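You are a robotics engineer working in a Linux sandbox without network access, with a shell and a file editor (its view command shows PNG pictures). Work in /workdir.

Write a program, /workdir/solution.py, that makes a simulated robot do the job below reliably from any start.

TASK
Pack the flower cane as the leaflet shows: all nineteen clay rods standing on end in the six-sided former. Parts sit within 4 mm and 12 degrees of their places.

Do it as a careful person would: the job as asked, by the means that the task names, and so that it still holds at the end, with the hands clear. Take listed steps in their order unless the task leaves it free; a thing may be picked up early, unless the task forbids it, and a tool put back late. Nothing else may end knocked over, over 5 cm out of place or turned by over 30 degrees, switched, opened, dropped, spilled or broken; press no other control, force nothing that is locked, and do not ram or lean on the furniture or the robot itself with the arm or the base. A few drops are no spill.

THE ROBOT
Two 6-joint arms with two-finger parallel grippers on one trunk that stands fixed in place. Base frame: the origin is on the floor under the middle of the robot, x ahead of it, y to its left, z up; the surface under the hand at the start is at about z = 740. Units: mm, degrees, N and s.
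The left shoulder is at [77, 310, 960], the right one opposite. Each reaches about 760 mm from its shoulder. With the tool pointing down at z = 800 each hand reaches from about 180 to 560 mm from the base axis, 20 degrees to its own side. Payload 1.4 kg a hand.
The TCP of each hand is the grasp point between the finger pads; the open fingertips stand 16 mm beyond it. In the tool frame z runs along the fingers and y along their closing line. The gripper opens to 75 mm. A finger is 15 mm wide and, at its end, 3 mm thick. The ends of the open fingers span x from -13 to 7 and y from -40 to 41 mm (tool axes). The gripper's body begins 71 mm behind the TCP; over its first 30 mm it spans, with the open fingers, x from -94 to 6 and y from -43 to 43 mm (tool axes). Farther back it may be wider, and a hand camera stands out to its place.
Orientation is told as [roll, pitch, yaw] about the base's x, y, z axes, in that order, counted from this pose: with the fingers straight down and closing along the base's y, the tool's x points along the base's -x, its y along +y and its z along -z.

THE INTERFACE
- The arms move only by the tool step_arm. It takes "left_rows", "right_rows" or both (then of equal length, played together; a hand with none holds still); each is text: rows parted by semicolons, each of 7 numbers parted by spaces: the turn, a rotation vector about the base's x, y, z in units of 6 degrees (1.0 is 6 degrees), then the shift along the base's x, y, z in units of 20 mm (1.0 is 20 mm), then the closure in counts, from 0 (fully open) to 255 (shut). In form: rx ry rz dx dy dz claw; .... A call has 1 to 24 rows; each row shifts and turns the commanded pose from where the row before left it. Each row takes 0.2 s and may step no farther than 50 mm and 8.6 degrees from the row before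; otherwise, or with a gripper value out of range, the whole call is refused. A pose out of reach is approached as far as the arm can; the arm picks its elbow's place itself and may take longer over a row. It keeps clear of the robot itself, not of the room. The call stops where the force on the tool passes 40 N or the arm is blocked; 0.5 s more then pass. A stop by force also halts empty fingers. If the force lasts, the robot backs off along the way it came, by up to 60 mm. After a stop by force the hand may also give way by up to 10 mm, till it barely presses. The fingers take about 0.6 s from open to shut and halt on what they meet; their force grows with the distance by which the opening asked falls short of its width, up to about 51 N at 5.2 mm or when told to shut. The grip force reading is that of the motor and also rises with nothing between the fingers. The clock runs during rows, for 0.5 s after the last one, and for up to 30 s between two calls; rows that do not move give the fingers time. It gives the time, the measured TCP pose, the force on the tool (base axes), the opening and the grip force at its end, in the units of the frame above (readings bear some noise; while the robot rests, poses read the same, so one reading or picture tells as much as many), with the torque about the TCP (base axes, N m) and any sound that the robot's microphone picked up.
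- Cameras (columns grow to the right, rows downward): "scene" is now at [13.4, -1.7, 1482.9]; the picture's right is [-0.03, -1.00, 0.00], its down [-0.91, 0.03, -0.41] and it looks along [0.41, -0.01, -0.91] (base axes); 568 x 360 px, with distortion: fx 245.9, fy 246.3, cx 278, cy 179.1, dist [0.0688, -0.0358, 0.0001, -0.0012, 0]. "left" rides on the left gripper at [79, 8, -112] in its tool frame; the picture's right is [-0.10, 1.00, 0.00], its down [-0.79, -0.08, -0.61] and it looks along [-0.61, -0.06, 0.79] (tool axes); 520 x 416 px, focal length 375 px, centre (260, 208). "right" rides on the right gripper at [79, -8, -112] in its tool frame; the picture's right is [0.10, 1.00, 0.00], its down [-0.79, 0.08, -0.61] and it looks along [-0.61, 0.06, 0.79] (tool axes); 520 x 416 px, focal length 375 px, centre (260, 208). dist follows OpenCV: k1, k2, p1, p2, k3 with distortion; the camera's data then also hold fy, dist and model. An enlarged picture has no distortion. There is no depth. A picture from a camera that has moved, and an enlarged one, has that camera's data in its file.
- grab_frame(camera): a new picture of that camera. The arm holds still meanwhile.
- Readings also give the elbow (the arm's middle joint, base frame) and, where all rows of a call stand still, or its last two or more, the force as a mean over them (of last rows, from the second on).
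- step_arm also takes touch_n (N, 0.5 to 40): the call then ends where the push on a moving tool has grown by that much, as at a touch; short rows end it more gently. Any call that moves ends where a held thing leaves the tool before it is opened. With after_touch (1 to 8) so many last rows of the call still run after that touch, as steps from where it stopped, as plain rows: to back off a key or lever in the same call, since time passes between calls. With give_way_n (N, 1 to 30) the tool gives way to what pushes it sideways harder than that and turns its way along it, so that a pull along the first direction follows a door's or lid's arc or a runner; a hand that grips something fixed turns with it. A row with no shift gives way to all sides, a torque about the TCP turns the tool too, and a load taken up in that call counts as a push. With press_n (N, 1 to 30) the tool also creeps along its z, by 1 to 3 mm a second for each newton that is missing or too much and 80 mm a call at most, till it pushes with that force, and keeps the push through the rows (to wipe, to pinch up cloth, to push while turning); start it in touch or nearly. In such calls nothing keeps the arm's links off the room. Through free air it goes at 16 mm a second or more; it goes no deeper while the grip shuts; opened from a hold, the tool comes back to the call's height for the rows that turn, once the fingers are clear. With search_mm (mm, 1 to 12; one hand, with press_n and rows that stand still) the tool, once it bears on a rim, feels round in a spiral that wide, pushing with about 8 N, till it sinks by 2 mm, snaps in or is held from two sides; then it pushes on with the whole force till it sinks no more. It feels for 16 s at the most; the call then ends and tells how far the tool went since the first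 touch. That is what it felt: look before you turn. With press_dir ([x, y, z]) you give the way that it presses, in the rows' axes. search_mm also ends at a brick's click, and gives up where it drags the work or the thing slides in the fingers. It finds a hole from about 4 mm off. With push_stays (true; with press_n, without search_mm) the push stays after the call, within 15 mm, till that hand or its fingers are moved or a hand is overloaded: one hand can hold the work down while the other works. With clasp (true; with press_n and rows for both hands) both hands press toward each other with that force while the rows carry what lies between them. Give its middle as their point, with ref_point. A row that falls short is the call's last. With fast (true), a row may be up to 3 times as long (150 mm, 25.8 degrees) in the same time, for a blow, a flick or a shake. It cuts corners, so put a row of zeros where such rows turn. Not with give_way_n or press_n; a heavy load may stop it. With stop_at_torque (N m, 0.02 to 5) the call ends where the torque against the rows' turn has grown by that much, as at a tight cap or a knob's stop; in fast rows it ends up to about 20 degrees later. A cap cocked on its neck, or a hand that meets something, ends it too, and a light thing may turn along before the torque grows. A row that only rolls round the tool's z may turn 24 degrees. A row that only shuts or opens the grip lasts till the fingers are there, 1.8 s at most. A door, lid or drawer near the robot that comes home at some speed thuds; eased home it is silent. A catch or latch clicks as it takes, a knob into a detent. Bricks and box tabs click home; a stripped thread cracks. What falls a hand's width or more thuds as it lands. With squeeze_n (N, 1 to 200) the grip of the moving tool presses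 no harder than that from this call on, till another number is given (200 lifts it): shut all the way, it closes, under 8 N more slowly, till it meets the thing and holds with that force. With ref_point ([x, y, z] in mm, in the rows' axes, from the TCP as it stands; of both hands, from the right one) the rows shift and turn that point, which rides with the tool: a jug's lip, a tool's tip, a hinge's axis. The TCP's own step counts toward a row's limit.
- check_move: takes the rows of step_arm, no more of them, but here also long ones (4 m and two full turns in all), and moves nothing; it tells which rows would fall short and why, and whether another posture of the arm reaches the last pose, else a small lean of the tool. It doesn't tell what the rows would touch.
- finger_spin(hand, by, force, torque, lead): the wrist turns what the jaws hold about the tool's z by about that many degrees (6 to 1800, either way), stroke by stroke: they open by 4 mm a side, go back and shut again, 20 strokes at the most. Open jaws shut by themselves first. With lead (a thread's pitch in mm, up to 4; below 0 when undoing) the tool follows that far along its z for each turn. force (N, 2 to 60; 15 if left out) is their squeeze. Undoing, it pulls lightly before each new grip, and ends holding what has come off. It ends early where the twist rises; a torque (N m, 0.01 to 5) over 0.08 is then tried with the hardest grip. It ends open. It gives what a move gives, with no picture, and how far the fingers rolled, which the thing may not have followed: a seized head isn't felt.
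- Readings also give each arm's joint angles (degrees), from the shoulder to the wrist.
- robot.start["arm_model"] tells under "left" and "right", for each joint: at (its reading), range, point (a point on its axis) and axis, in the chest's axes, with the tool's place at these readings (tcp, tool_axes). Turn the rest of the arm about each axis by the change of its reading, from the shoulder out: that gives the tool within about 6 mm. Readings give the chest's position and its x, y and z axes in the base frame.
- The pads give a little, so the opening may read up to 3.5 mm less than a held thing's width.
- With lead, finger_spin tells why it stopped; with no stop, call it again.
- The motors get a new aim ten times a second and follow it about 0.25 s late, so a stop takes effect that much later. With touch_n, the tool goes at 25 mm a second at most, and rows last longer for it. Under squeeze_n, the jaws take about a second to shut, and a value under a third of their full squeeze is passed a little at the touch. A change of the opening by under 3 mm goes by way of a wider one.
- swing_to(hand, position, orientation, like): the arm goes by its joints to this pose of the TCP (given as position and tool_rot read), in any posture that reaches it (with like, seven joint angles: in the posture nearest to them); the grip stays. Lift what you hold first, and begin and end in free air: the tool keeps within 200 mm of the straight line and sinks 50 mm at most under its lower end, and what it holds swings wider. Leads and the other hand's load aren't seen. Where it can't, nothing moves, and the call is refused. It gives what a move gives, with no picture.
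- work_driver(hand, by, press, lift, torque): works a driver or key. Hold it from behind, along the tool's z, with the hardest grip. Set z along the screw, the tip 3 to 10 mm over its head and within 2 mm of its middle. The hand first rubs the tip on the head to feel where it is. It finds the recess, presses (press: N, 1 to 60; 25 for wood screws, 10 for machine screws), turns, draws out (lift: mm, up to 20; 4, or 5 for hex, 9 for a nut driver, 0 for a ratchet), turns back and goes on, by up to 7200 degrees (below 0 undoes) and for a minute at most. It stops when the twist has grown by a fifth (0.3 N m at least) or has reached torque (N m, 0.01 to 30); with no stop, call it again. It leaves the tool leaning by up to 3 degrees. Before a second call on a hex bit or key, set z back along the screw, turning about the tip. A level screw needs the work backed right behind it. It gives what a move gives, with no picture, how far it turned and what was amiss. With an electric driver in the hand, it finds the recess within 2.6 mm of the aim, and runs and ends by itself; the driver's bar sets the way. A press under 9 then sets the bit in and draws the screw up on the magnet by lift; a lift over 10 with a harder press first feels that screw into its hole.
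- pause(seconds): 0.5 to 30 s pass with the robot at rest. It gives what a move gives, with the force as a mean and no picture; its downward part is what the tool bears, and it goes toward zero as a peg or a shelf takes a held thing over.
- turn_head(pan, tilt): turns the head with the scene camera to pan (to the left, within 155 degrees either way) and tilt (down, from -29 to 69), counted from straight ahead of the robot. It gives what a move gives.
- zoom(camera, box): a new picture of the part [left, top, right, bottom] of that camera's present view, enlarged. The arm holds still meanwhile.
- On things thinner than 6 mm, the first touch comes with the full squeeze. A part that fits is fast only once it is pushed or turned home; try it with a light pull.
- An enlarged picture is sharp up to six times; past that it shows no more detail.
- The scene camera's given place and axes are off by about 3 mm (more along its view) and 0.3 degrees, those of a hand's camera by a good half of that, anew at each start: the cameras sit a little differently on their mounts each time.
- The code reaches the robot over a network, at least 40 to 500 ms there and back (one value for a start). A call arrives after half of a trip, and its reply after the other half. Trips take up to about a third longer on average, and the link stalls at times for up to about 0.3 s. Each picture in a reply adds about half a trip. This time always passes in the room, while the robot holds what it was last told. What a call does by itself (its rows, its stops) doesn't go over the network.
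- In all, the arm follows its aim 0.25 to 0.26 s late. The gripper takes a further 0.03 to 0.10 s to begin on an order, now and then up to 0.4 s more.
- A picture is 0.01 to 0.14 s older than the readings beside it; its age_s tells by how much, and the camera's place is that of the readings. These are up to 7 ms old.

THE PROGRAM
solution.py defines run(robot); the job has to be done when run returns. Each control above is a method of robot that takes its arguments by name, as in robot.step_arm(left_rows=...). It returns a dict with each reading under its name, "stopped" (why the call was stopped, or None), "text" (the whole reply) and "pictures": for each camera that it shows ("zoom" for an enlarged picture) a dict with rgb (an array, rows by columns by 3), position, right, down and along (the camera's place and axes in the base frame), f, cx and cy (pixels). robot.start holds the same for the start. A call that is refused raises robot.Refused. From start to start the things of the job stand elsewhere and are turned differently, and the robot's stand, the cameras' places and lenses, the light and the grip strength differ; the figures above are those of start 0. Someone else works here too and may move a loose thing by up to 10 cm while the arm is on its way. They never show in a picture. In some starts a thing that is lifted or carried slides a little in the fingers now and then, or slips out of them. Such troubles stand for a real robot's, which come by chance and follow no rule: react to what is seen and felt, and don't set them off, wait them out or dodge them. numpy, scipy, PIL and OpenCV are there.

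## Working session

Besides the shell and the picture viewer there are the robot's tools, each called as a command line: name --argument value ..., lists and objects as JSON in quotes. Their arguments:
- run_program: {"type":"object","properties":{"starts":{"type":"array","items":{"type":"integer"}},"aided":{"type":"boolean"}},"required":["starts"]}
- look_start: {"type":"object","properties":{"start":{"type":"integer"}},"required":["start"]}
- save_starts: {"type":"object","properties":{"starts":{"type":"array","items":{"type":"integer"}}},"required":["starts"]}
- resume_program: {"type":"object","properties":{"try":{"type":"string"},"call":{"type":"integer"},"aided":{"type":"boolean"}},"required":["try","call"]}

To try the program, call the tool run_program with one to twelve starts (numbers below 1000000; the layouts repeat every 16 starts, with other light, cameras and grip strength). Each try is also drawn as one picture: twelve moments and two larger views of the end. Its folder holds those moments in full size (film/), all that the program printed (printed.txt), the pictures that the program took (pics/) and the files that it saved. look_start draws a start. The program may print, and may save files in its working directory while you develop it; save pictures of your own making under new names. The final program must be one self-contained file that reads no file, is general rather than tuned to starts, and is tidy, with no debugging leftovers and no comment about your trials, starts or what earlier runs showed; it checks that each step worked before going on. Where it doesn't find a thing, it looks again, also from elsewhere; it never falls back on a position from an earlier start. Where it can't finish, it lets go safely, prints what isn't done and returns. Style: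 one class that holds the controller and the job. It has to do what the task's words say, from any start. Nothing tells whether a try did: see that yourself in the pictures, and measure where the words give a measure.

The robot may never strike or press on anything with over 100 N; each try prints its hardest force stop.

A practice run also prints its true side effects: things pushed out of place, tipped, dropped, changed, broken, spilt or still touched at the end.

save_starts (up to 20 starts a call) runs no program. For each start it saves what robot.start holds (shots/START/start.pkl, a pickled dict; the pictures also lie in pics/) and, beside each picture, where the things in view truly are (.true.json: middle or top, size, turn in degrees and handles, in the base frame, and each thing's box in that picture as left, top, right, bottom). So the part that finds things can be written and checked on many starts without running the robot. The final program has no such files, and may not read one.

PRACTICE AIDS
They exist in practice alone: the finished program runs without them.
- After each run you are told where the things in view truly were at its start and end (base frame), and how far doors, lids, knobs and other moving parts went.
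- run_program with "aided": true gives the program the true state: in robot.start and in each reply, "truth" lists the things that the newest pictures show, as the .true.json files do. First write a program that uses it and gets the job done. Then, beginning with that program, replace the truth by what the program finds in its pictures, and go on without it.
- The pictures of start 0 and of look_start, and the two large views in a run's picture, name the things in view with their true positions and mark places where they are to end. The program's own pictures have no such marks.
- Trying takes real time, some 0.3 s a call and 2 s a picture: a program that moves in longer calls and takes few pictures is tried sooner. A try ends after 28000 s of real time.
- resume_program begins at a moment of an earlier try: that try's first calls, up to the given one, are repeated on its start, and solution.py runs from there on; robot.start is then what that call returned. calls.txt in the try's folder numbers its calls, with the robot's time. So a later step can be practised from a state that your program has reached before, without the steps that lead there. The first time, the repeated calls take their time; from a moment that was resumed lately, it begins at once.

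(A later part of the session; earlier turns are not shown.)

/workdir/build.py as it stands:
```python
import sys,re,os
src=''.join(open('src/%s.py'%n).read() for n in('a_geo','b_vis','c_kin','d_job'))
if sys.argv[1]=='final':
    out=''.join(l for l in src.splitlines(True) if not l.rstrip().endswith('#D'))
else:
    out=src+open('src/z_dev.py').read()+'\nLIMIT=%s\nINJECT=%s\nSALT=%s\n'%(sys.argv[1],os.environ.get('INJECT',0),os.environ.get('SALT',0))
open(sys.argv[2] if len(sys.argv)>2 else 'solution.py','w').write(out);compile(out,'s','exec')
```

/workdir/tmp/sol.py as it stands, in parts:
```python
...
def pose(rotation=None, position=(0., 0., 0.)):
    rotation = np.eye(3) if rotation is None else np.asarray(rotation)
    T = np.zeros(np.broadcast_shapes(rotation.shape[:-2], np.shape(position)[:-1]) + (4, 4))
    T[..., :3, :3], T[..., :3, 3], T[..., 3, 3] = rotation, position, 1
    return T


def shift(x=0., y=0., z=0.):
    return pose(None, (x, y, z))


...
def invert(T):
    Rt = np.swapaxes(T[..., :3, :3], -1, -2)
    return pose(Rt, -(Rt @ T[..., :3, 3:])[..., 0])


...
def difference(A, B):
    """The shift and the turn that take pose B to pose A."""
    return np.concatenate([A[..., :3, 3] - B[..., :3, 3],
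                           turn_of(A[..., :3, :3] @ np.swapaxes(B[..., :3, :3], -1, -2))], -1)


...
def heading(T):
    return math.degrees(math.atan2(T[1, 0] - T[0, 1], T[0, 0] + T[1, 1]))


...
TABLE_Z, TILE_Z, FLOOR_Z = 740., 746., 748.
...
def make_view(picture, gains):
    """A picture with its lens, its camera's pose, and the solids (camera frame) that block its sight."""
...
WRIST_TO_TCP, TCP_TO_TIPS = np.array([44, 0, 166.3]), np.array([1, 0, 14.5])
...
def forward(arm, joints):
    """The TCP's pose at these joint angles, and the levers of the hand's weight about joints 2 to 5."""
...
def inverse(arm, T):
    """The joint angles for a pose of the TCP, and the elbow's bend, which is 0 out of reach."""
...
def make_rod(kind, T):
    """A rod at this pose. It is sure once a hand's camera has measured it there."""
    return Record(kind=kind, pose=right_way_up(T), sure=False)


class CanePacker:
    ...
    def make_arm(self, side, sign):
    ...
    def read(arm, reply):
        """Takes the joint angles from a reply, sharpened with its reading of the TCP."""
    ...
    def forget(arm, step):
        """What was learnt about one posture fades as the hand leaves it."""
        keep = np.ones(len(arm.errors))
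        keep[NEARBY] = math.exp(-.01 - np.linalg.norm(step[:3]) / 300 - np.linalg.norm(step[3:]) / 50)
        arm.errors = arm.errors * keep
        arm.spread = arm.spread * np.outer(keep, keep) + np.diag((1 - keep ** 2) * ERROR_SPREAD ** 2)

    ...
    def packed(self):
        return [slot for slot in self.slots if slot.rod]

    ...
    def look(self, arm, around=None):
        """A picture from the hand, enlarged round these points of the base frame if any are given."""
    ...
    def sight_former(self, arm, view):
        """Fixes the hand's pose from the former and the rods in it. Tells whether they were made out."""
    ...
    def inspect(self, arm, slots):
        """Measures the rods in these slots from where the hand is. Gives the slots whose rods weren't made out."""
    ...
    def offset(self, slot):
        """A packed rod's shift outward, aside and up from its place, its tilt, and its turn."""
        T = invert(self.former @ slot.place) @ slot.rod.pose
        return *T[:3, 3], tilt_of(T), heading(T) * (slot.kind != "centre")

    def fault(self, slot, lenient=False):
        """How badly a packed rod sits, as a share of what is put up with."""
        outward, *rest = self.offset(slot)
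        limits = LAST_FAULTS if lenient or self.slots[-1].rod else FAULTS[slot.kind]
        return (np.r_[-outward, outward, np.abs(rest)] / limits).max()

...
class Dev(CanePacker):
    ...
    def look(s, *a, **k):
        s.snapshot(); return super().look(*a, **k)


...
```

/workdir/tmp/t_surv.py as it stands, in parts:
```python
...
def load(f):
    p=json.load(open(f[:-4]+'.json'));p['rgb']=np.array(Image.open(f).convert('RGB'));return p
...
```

View /workdir/tmp/b.png

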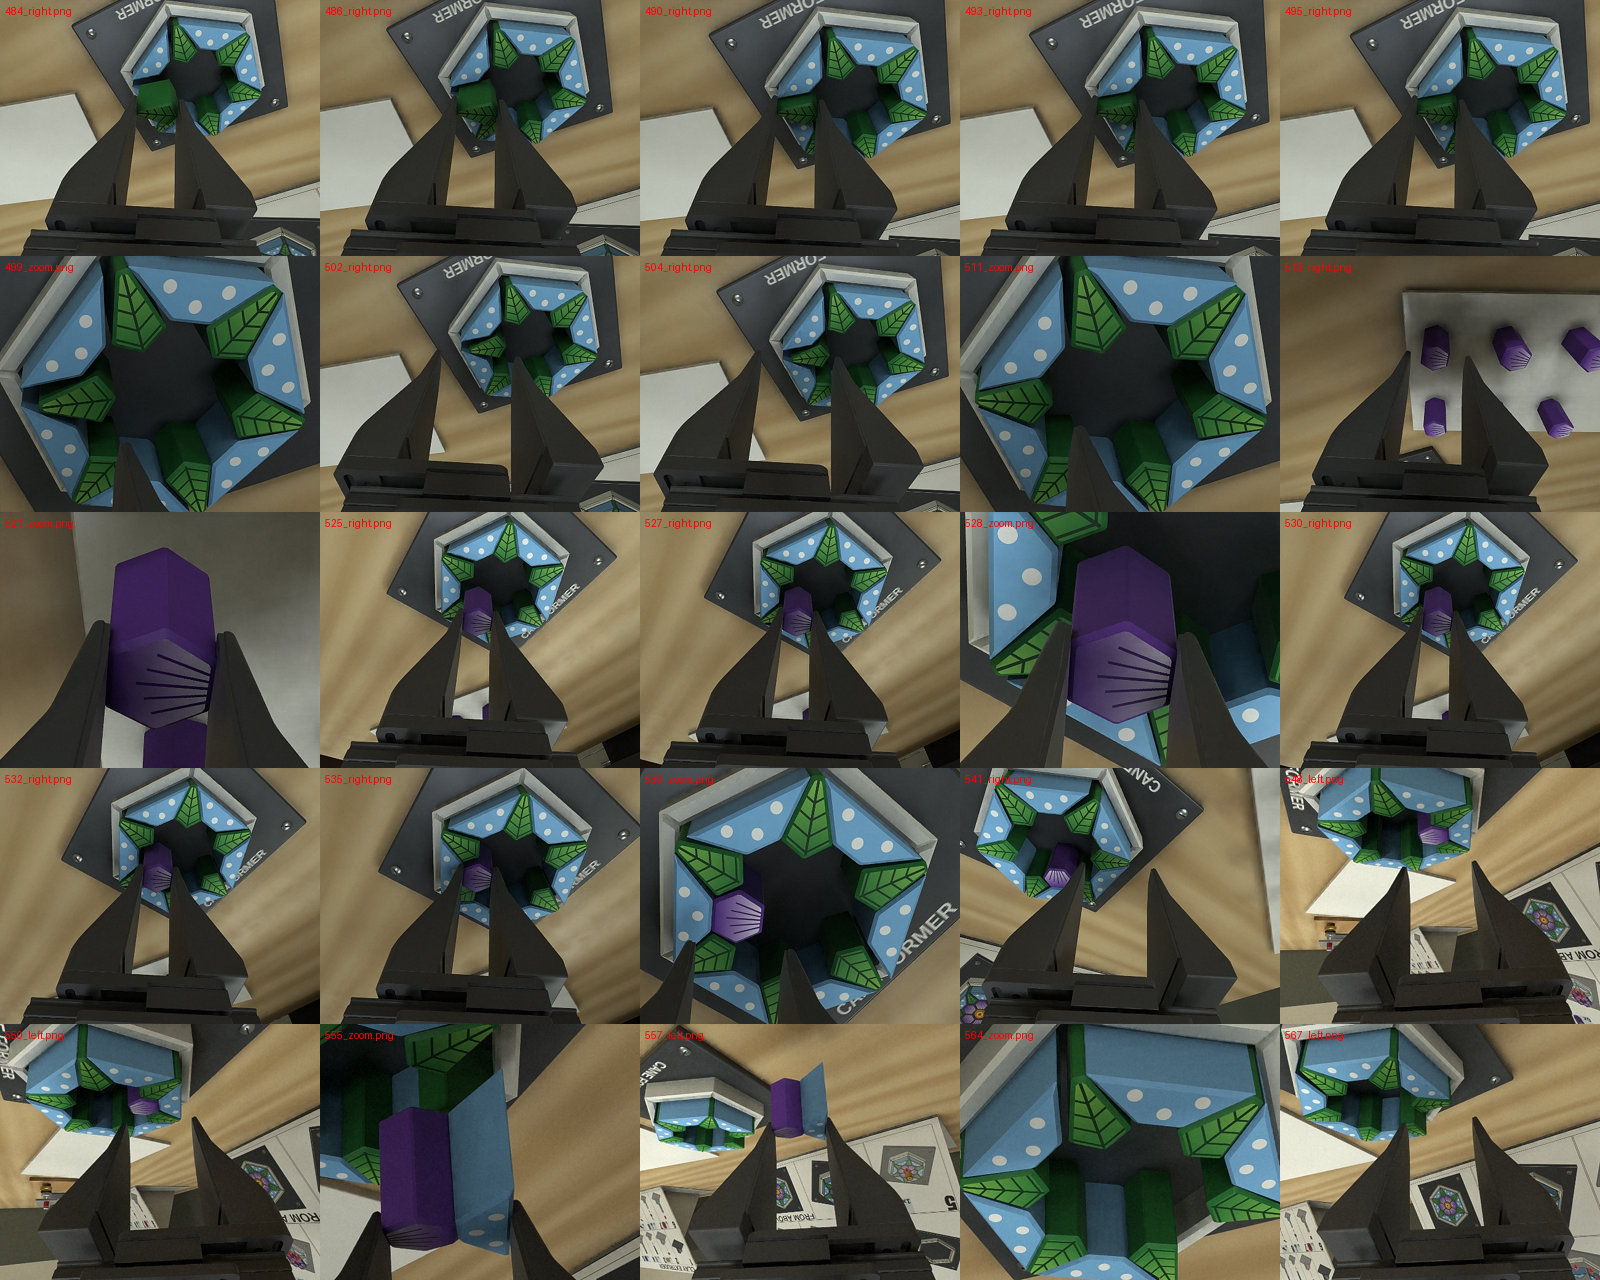

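View /workdir/tmp/a.png

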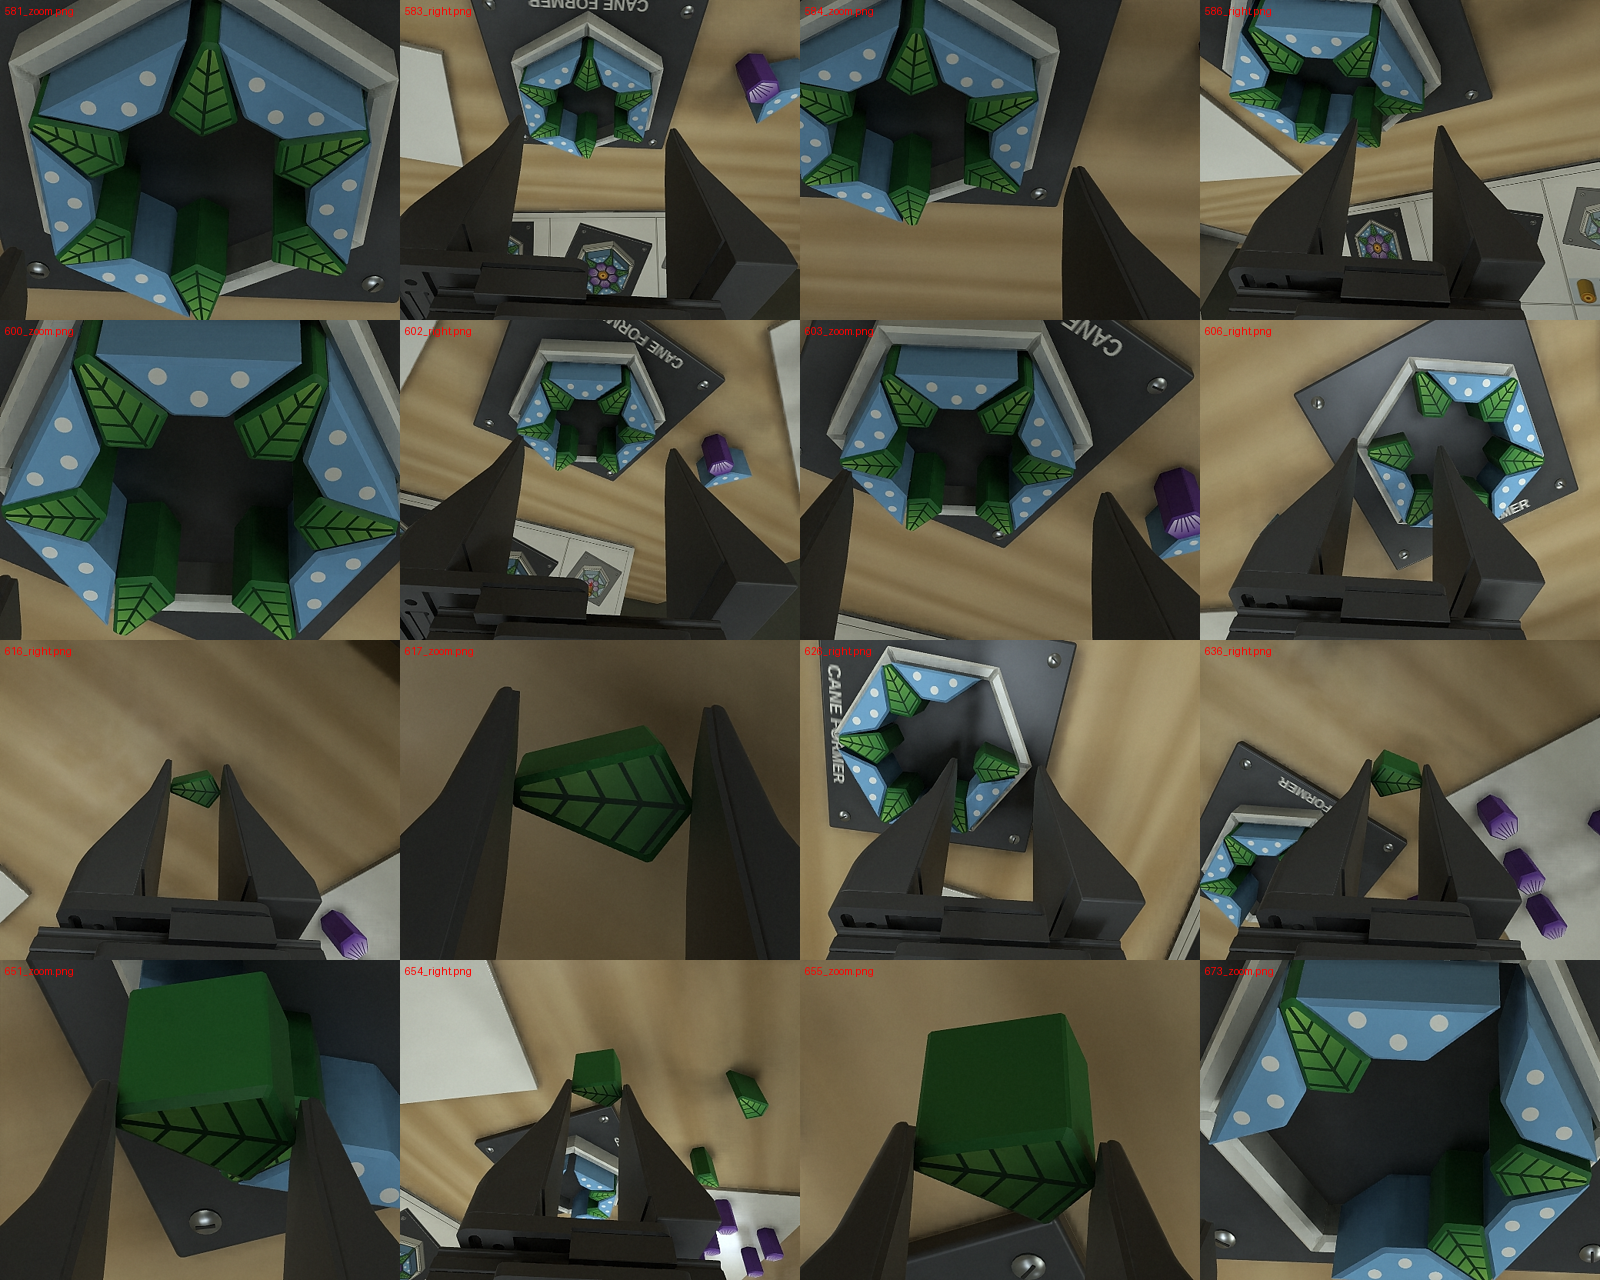

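save_starts --starts '[499,508]'

```text
shots/499: start.pkl, pics/000_scene.true.json, pics/000_right.true.json, pics/000_left.true.json
shots/508: start.pkl, pics/000_scene.true.json, pics/000_right.true.json, pics/000_left.true.json
```

```bash
cd /workdir && cat src/c_kin.py | sed -n 1,150p; cat runs/042_start508/pics/539_zoom.json; cat runs/042_start508/pics/541_right.json
```

```text
# ---------------------------------------------------------------- arms

FINGERS_DOWN = np.diag([-1., 1., -1.])
WRIST_TO_TCP, TCP_TO_TIPS = np.array([44, 0, 166.3]), np.array([1, 0, 14.5])
UPPER_ARM, FOREARM, WRIST_LINK = np.array([0, 0, 264.]), np.array([245, 0, 60.]), np.array([0, 0, -74.])
JOINT_LIMITS = np.array([[-140, -88, -88, -178, -88, -118], [140, 118, 85, -2, 88, 118]])

# Outlying points of the hand, each with the x or the z that it needs to stay off the robot's own stand.
OUTLIERS = np.array([(0, 0, 0, 205, 850), (79, 0, -126, 190, 840), (-95, 40, -86, 178, 880), (-95, -40, -86, 178, 880),
                     (0, 55, -86, 178, 880), (0, -55, -86, 178, 880)], float)

# How far each link stays behind its command when it goes up or down, the least step that it makes without
# sticking, and the lag over which its gear winds up.
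USUAL_LAG = np.array([[.54, 1.27, .76, .62, .74, .6], [-.56, -1.68, -1., -.67, -.8, -.61]])
LEAST_STEP = np.array([.3, .8, .9, 1., .7, .7])
GEAR_PLAY = np.array([.2, 1.3, .5, .5, .42, .42])
IN_PLANE = np.array([0, 1, 1, 1, 0, 0])

# What the readings don't tell: joint zeros, sag, wind-up of the gears, the place of the arm's base and
# of its hand, and a remainder that holds only near the present posture.
ZERO, SAG, WINDUP = slice(0, 6), slice(6, 10), slice(10, 16)
BASE, MOUNT, NEARBY = slice(16, 19), slice(19, 25), slice(25, 31)
USUAL_ERRORS = np.r_[np.zeros(10), .178, .08, .02, .01, .088, .062, np.zeros(15)]
ERROR_SPREAD = np.r_[1.2, 1.2, 1.5, 2, 2, 2.5, 1, 1, 3, 3, .03, .03, .03, .03, .03, .03, 9, 9, 3,
                     3, 3, 3, 1.5, 1.5, 1.5, 1.5, 1.5, 1.5, .3, .3, .3]


def forward(arm, joints):
    """The TCP's pose at these joint angles, and the levers of the hand's weight about joints 2 to 5."""
    q = np.moveaxis(joints, -1, 0)
    R1 = spin(2, q[0])
    R2, R3, R4 = (R1 @ spin(1, a) for a in np.cumsum(q[1:4], 0))
    R = R4 @ spin(0, q[4]) @ spin(2, q[5]) @ FINGERS_DOWN
    p2 = arm.shoulder + 20 * R1[..., 0]
    p3 = p2 + R2 @ UPPER_ARM
    p4 = p3 + R3 @ FOREARM
    wrist = p4 + R4 @ WRIST_LINK
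    mass = wrist + R @ [10., 0, 60]
    axles = ((R1[..., 1], p2), (R1[..., 1], p3), (R1[..., 1], p4), (R4[..., 0], wrist))
    levers = np.stack([np.cross(mass - point, axis)[..., 2] for axis, point in axles], -1)
    return pose(R, wrist + R @ WRIST_TO_TCP), levers / 400


def inverse(arm, T):
    """The joint angles for a pose of the TCP, and the elbow's bend, which is 0 out of reach."""
    w = T[..., :3, 3] - T[..., :3, :3] @ WRIST_TO_TCP - arm.shoulder
    swing = np.degrees(np.arctan2(w[..., 1], w[..., 0]))
    M = spin(2, -swing) @ T[..., :3, :3] @ FINGERS_DOWN
    pitch = np.arctan2(M[..., 0, 2], M[..., 2, 2])
    r = np.hypot(w[..., 0], w[..., 1]) - 20 - WRIST_LINK[2] * np.sin(pitch)
    z = w[..., 2] - WRIST_LINK[2] * np.cos(pitch)
    a, b = UPPER_ARM[2], np.linalg.norm(FOREARM)
    bend = np.arccos(np.clip((r * r + z * z - a * a - b * b) / (2 * a * b), -1, 1))
    lean = np.arctan2(r, z) - np.arctan2(b * np.sin(bend), a + b * np.cos(bend))
    elbow = bend - math.atan2(FOREARM[0], FOREARM[2])
    side, roll = -np.arcsin(np.clip(M[..., 1, 2], -1, 1)), np.arctan2(M[..., 1, 0], M[..., 1, 1])
    return np.stack([swing, *np.degrees([lean, elbow, pitch - lean - elbow, side, roll])], -1), np.degrees(bend)


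def sagging(arm, joints, errors):
    bent = np.zeros(np.broadcast_shapes(joints.shape, errors[..., ZERO].shape))
    bent[..., 1:5] = errors[..., SAG] * forward(arm, joints)[1]
    return errors[..., ZERO] + bent


def mounting(errors):
    return nudged(shift(*TCP_TO_TIPS), errors[..., MOUNT])


def displacement(errors):
    step = errors[..., NEARBY].copy()
    step[..., :3] += errors[..., BASE]
    return step


def link_angles(arm, errors=None):
    """Where the links stand: the motors are ahead of them by the gears' wind-up."""
    errors = arm.errors if errors is None else errors
    return arm.reading - errors[..., WINDUP] * arm.wound


def loading(arm, links):
    """How the joints' friction compares with the usual: the second joint's grows with the arm's reach."""
    return np.r_[1, .1 + .93 * forward(arm, links)[1][0], np.ones(4)]


def hand_pose(arm, links=None, errors=None):
    """The true pose of the hand, as far as it is known."""
    errors = arm.errors if errors is None else errors
    links = link_angles(arm, errors) if links is None else links
    return nudged(forward(arm, links + sagging(arm, links, errors))[0] @ mounting(errors), displacement(errors))


def tool_pose(arm, H):
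    back = displacement(arm.errors)
    return pose(turned(-back[3:]) @ H[..., :3, :3], H[..., :3, 3] - back[:3]) @ invert(mounting(arm.errors))


def links_for(arm, H):
    true = inverse(arm, tool_pose(arm, H))[0]
    return true - sagging(arm, true - sagging(arm, true, arm.errors), arm.errors)


def strain(arm, H):
    """How awkward these hand poses are for the arm: infinite where it can't work at them."""
    joints, bend = inverse(arm, tool_pose(arm, H))
    joints = joints - arm.errors[ZERO]
    spare = np.minimum(joints - JOINT_LIMITS[0], JOINT_LIMITS[1] - joints).min(-1)
    room = (carry(H, OUTLIERS[:, :3])[..., ::2] - OUTLIERS[:, 3:]).max(-1).min(-1)
    cost = ((np.maximum(56 - bend, 0) / 12) ** 2 + (np.maximum(14 - spare, 0) / 6) ** 2 + (joints[..., 4] / 60) ** 2
            + (np.maximum(38 - room, 0) / 10) ** 2)
    return np.where((bend > 25) & (spare > 4) & (room > 20), cost, np.inf)


def sensitivity(arm, T):
    """How a thing that the hand's camera sees at T would move with each of the arm's errors."""
    relative = invert(hand_pose(arm)) @ T
    return difference(hand_pose(arm, errors=arm.errors + 1e-2 * np.eye(len(arm.errors))) @ relative, T).T / 1e-2


def doubt(arm, T):
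    """The covariance of a pose that is measured with the hand's camera."""
    J = sensitivity(arm, T)
    return J @ arm.spread @ J.T


def hand_solids(arm, gap):
    """The hand's convex pieces, with how much more room than the fingertips each needs."""
    pieces = finger_corners(gap) + BODY + [carry(arm.camera, CAMERA)]
    return list(zip(pieces, (0, 0, 2, 2, 4, 4, 5, 5, 5)))


def clearance(solids, poses, points, ground):
    """The room between the hand, at each of these poses, and the points and the ground."""
    room = np.full(len(poses), 30.)
    local = carry(invert(poses), points)
    for corners, extra in solids:
        floor = ground if extra < 4 else TILE_Z + 3
        room = np.minimum(room, carry(poses, corners)[..., 2].min(1) - floor - extra + 1.5)
        i, j = np.nonzero(((local > corners.min(0) - 30) & (local < corners.max(0) + 30)).all(2))
        planes = faces(corners)
        np.minimum.at(room, i, (local[i, j] @ planes[:, :3].T + planes[:, 3]).max(1) - extra)
    return room


def level_pose(yaw, tilt, position):
    """A hand whose fingers close level, across the yaw, and lean toward it by the tilt."""
    return pose(spin(2, yaw) @ spin(1, -np.asarray(tilt, float)) @ FINGERS_DOWN, position)
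{"position": [533.3, -154.3, 948.3], "right": [-0.8259, -0.5604, 0.0609], "down": [-0.4333, 0.7001, 0.5676], "along": [-0.3606, 0.4425, -0.8211], "f": 761.8, "cx": 168.6, "cy": 388.8, "age_s": 0.026}{"position": [365.8, -120.1, 910.5], "right": [-0.5648, 0.8244, -0.0371], "down": [0.5735, 0.4245, 0.7006], "along": [0.5934, 0.3745, -0.7125], "f": 375.0, "cx": 260.0, "cy": 208.0, "age_s": 0.034}
```

```bash
cd /workdir && cat > tmp/replay.py <<'E'
import sys,glob,os,json
os.system('python build.py 19 tmp/sol.py');exec(open('tmp/sol.py').read())
from PIL import Image
def picture(run,n):
    f=glob.glob('runs/%s/pics/%03d_*.png'%(run,n))[0]
    p=json.load(open(f[:-3]+'json'));p['rgb']=np.array(Image.open(f).convert('RGB'));return p
class Fake:
    Refused=KeyError
    def __init__(s,start): s.start=pickle.load(open('shots/%d/start.pkl'%start,'rb'));s.calls=[]
    def zoom(s,camera,**k): return {'pictures':{'zoom':s.pic,camera:s.pic}}
    grab_frame=zoom
def new_job(start,former,packed):
    j=Dev(Fake(start));j.snapshot=lambda:0;j.draw=lambda *a:0;j.L=[]
    j.log=lambda *a:print('   ',*[np.round(x,2) if isinstance(x,(float,np.ndarray)) else x for x in a])
    j.former=pose(None,(*former,FLOOR_Z))
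    for i in packed:
        s=j.slots[i];s.rod=make_rod(s.kind,j.former@s.place);s.rod.sure=True
    return j
def at(j,arm,pic,gap):
    j.robot.pic=pic;arm.gap=gap
    cam=make_view(pic,np.ones(3)).pose
    st=j.robot.start;a=j.make_arm(arm.side,arm.sign)
    tcp=cam@invert(a.camera)@invert(shift(*TCP_TO_TIPS))
    new=inverse(arm,tcp)[0];j.forget(arm,difference(tcp,forward(arm,arm.reading)[0]));arm.reading=new
E
cat > tmp/t_508.py <<'E'
exec(open('tmp/replay.py').read())
R='042_start508'
j=new_job(508,(465,-100),range(12));arm=j.arms[1]
for n,gap in ((502,45),(504,45)):
    at(j,arm,picture(R,n),gap);j.sight_former(arm,j.look(arm))
at(j,arm,picture(R,511),36);print(len(j.inspect(arm,j.packed())))
for s in j.packed():print(s.kind,round(heading(s.place)),np.round(j.offset(s),1),round(j.fault(s),2))
s=j.slots[13];s.rod=make_rod('petal',j.former@s.place)
at(j,arm,picture(R,535),19);j.sight_former(arm,j.look(arm))
at(j,arm,picture(R,539),28)
import copy
ff=fit_packed
def fit_packed(view,kind,T,place,others):
    f=ff(view,kind,T,place,others);print('  fit',kind,round(heading(place)),round(f.support,2),f.count,f.visible,difference(f.pose,place).round(1));return f
print(len(j.inspect(arm,j.packed())))
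for s in j.packed():print(s.kind,round(heading(s.place)),np.round(j.offset(s),1),round(j.fault(s),2))
E
python tmp/t_508.py
```

```text
      former 2 162 0.48 552 [-0.46 -9.13 -2.52 -2.75  2.54 -1.28]
      former 3 5 0.49 545 [-0.55  0.29 -0.25  0.09  0.12  0.08]
      former 2 12 0.41 406 [ 0.4  -0.12  0.51  0.43 -0.58 -0.04]
       other filler 30 0.89 59 [0.23 0.91 0.   0.   0.   0.11] dz -0.4
       other filler 90 0.88 83 [0.78 1.1  0.   0.   0.   0.02] dz -0.3
       other filler 150 0.96 77 [ 0.93 -1.59 -0.    0.    0.    0.18] dz -0.3
       other leaf 0 0.88 49 [-0.42  1.02  0.    0.    0.   -0.11] dz -0.1
       other leaf 180 0.85 83 [-1.19 -0.69  0.    0.    0.   -4.64] dz -0.4
1
filler 30 [0.2 0.9 0.  0.  0.1] 0.18
filler 90 [0.8 1.1 0.  0.  0. ] 0.22
filler 150 [ 0.9 -1.6 -0.   0.   0.2] 0.32
filler -150 [ 0.4 -0.1 -0.   0.   0. ] 0.09
filler -90 [0.3 0.7 0.  0.  0.1] 0.14
filler -30 [0. 0. 0. 0. 0.] 0.0
leaf 0 [-0.4  1.   0.   0.  -0.1] 0.31
leaf 60 [ 0.4  0.9  0.   0.  -2.7] 0.45
leaf 120 [-0.1  0.1  0.   0.  -0. ] 0.06
leaf 180 [-1.2 -0.7  0.   0.  -4.6] 0.79
leaf -120 [ 0.2 -0.2  0.   0.   1.7] 0.29
leaf -60 [ 0.1 -0.1  0.   0.   0.3] 0.05
      former 1 57 0.65 648 [ 1.71 -0.24  2.53 -1.81  2.4  -0.48]
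      former 2 14 0.51 522 [-0.06  0.04  0.47 -0.1  -0.14  0.13]
  fit petal 90 0.04 4 93 [0.2 1.7 0.6 0.4 0.1 6.8]
      placed petal 90 0.04 4 [0. 0. 0. 0. 0. 0.] dz 0.6
  fit filler 30 0.86 74 86 [ 0.3  1.3 -0.2  0.4 -0.9  0.2]
  fit filler 90 0.96 53 55 [-1.   1.  -0.2  0.  -0.2  0.3]
  fit filler 150 0.27 4 15 [-0.3  1.9  0.2  0.  -0.   0.1]
  fit filler -150 0.92 85 92 [-0.3 -0.3  0.1 -0.1 -0.2  0.2]
  fit filler -90 0.97 65 67 [ 0.8 -0.3  0.2  0.1 -0.   0.3]
  fit filler -30 0.99 81 82 [-0.3 -0.6  0.3  0.1  0.   0.4]
  fit leaf 0 0.95 95 100 [-0.1  0.1  0.3  0.6  0.2  4.6]
       other leaf 0 0.95 95 [-0.1   0.21  0.    0.    0.    4.64] dz 0.3
  fit leaf 60 0.65 42 65 [-0.4  0.8  0.2 -0.2  0.2 -2.1]
  fit leaf 120 0.65 36 55 [ 0.2  0.1  0.2 -0.1 -0.1  1.1]
  fit leaf 180 0.67 78 117 [ 1.3  1.4  0.1 -0.3 -0.1 -4.4]
  fit leaf -120 0.73 74 101 [-0.2 -0.2  0.1 -0.3 -0.1  2. ]
  fit leaf -60 0.99 79 80 [-0.  -0.   0.3  0.  -0.4 -0.1]
2
filler 30 [0.9 0.9 0.  0.  0.2] 0.22
filler 90 [0.9 1.  0.  0.  0.3] 0.22
filler 150 [ 0.9 -1.6 -0.   0.   0.2] 0.32
filler -150 [0.4 0.1 0.  0.  0.2] 0.1
filler -90 [ 0.3  0.7 -0.   0.   0.3] 0.14
filler -30 [ 0.  -0.6  0.   0.   0.4] 0.12
leaf 0 [-0.1  0.2  0.   0.   4.6] 0.77
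leaf 60 [ 0.5  0.8  0.   0.  -2.1] 0.34
leaf 120 [ 0.1 -0.2  0.   0.   1.1] 0.18
leaf 180 [-1.2 -1.4  0.   0.  -4.4] 0.82
leaf -120 [ 0.3 -0.1  0.   0.   2. ] 0.33
leaf -60 [-0.  -0.1  0.   0.  -0.1] 0.03
petal 90 [0. 0. 0. 0. 0.] 0.0
```

```bash
cd /workdir; ls; ls src; wc -l src/* solution.py; cat build.py
```

```text
__pycache__
build.py
dev
pics
runs
shots
solution.py
src
src_015
src_020
src_022
src_023
src_024
src_027
src_028
src_032
src_038
src_040
src_042
src_mid
start0
tmp
a_geo.py
b_vis.py
c_kin.py
d_job.py
z_dev.py
   321 src/a_geo.py
   477 src/b_vis.py
   198 src/c_kin.py
  1173 src/d_job.py
    70 src/z_dev.py
  2128 solution.py
  4367 total
import sys,re,os
src=''.join(open('src/%s.py'%n).read() for n in('a_geo','b_vis','c_kin','d_job'))
if sys.argv[1]=='final':
    out=''.join(l for l in src.splitlines(True) if not l.rstrip().endswith('#D'))
else:
    out=src+open('src/z_dev.py').read()+'\nLIMIT=%s\nINJECT=%s\nSALT=%s\n'%(sys.argv[1],os.environ.get('INJECT',0),os.environ.get('SALT',0))
open(sys.argv[2] if len(sys.argv)>2 else 'solution.py','w').write(out);compile(out,'s','exec')
```

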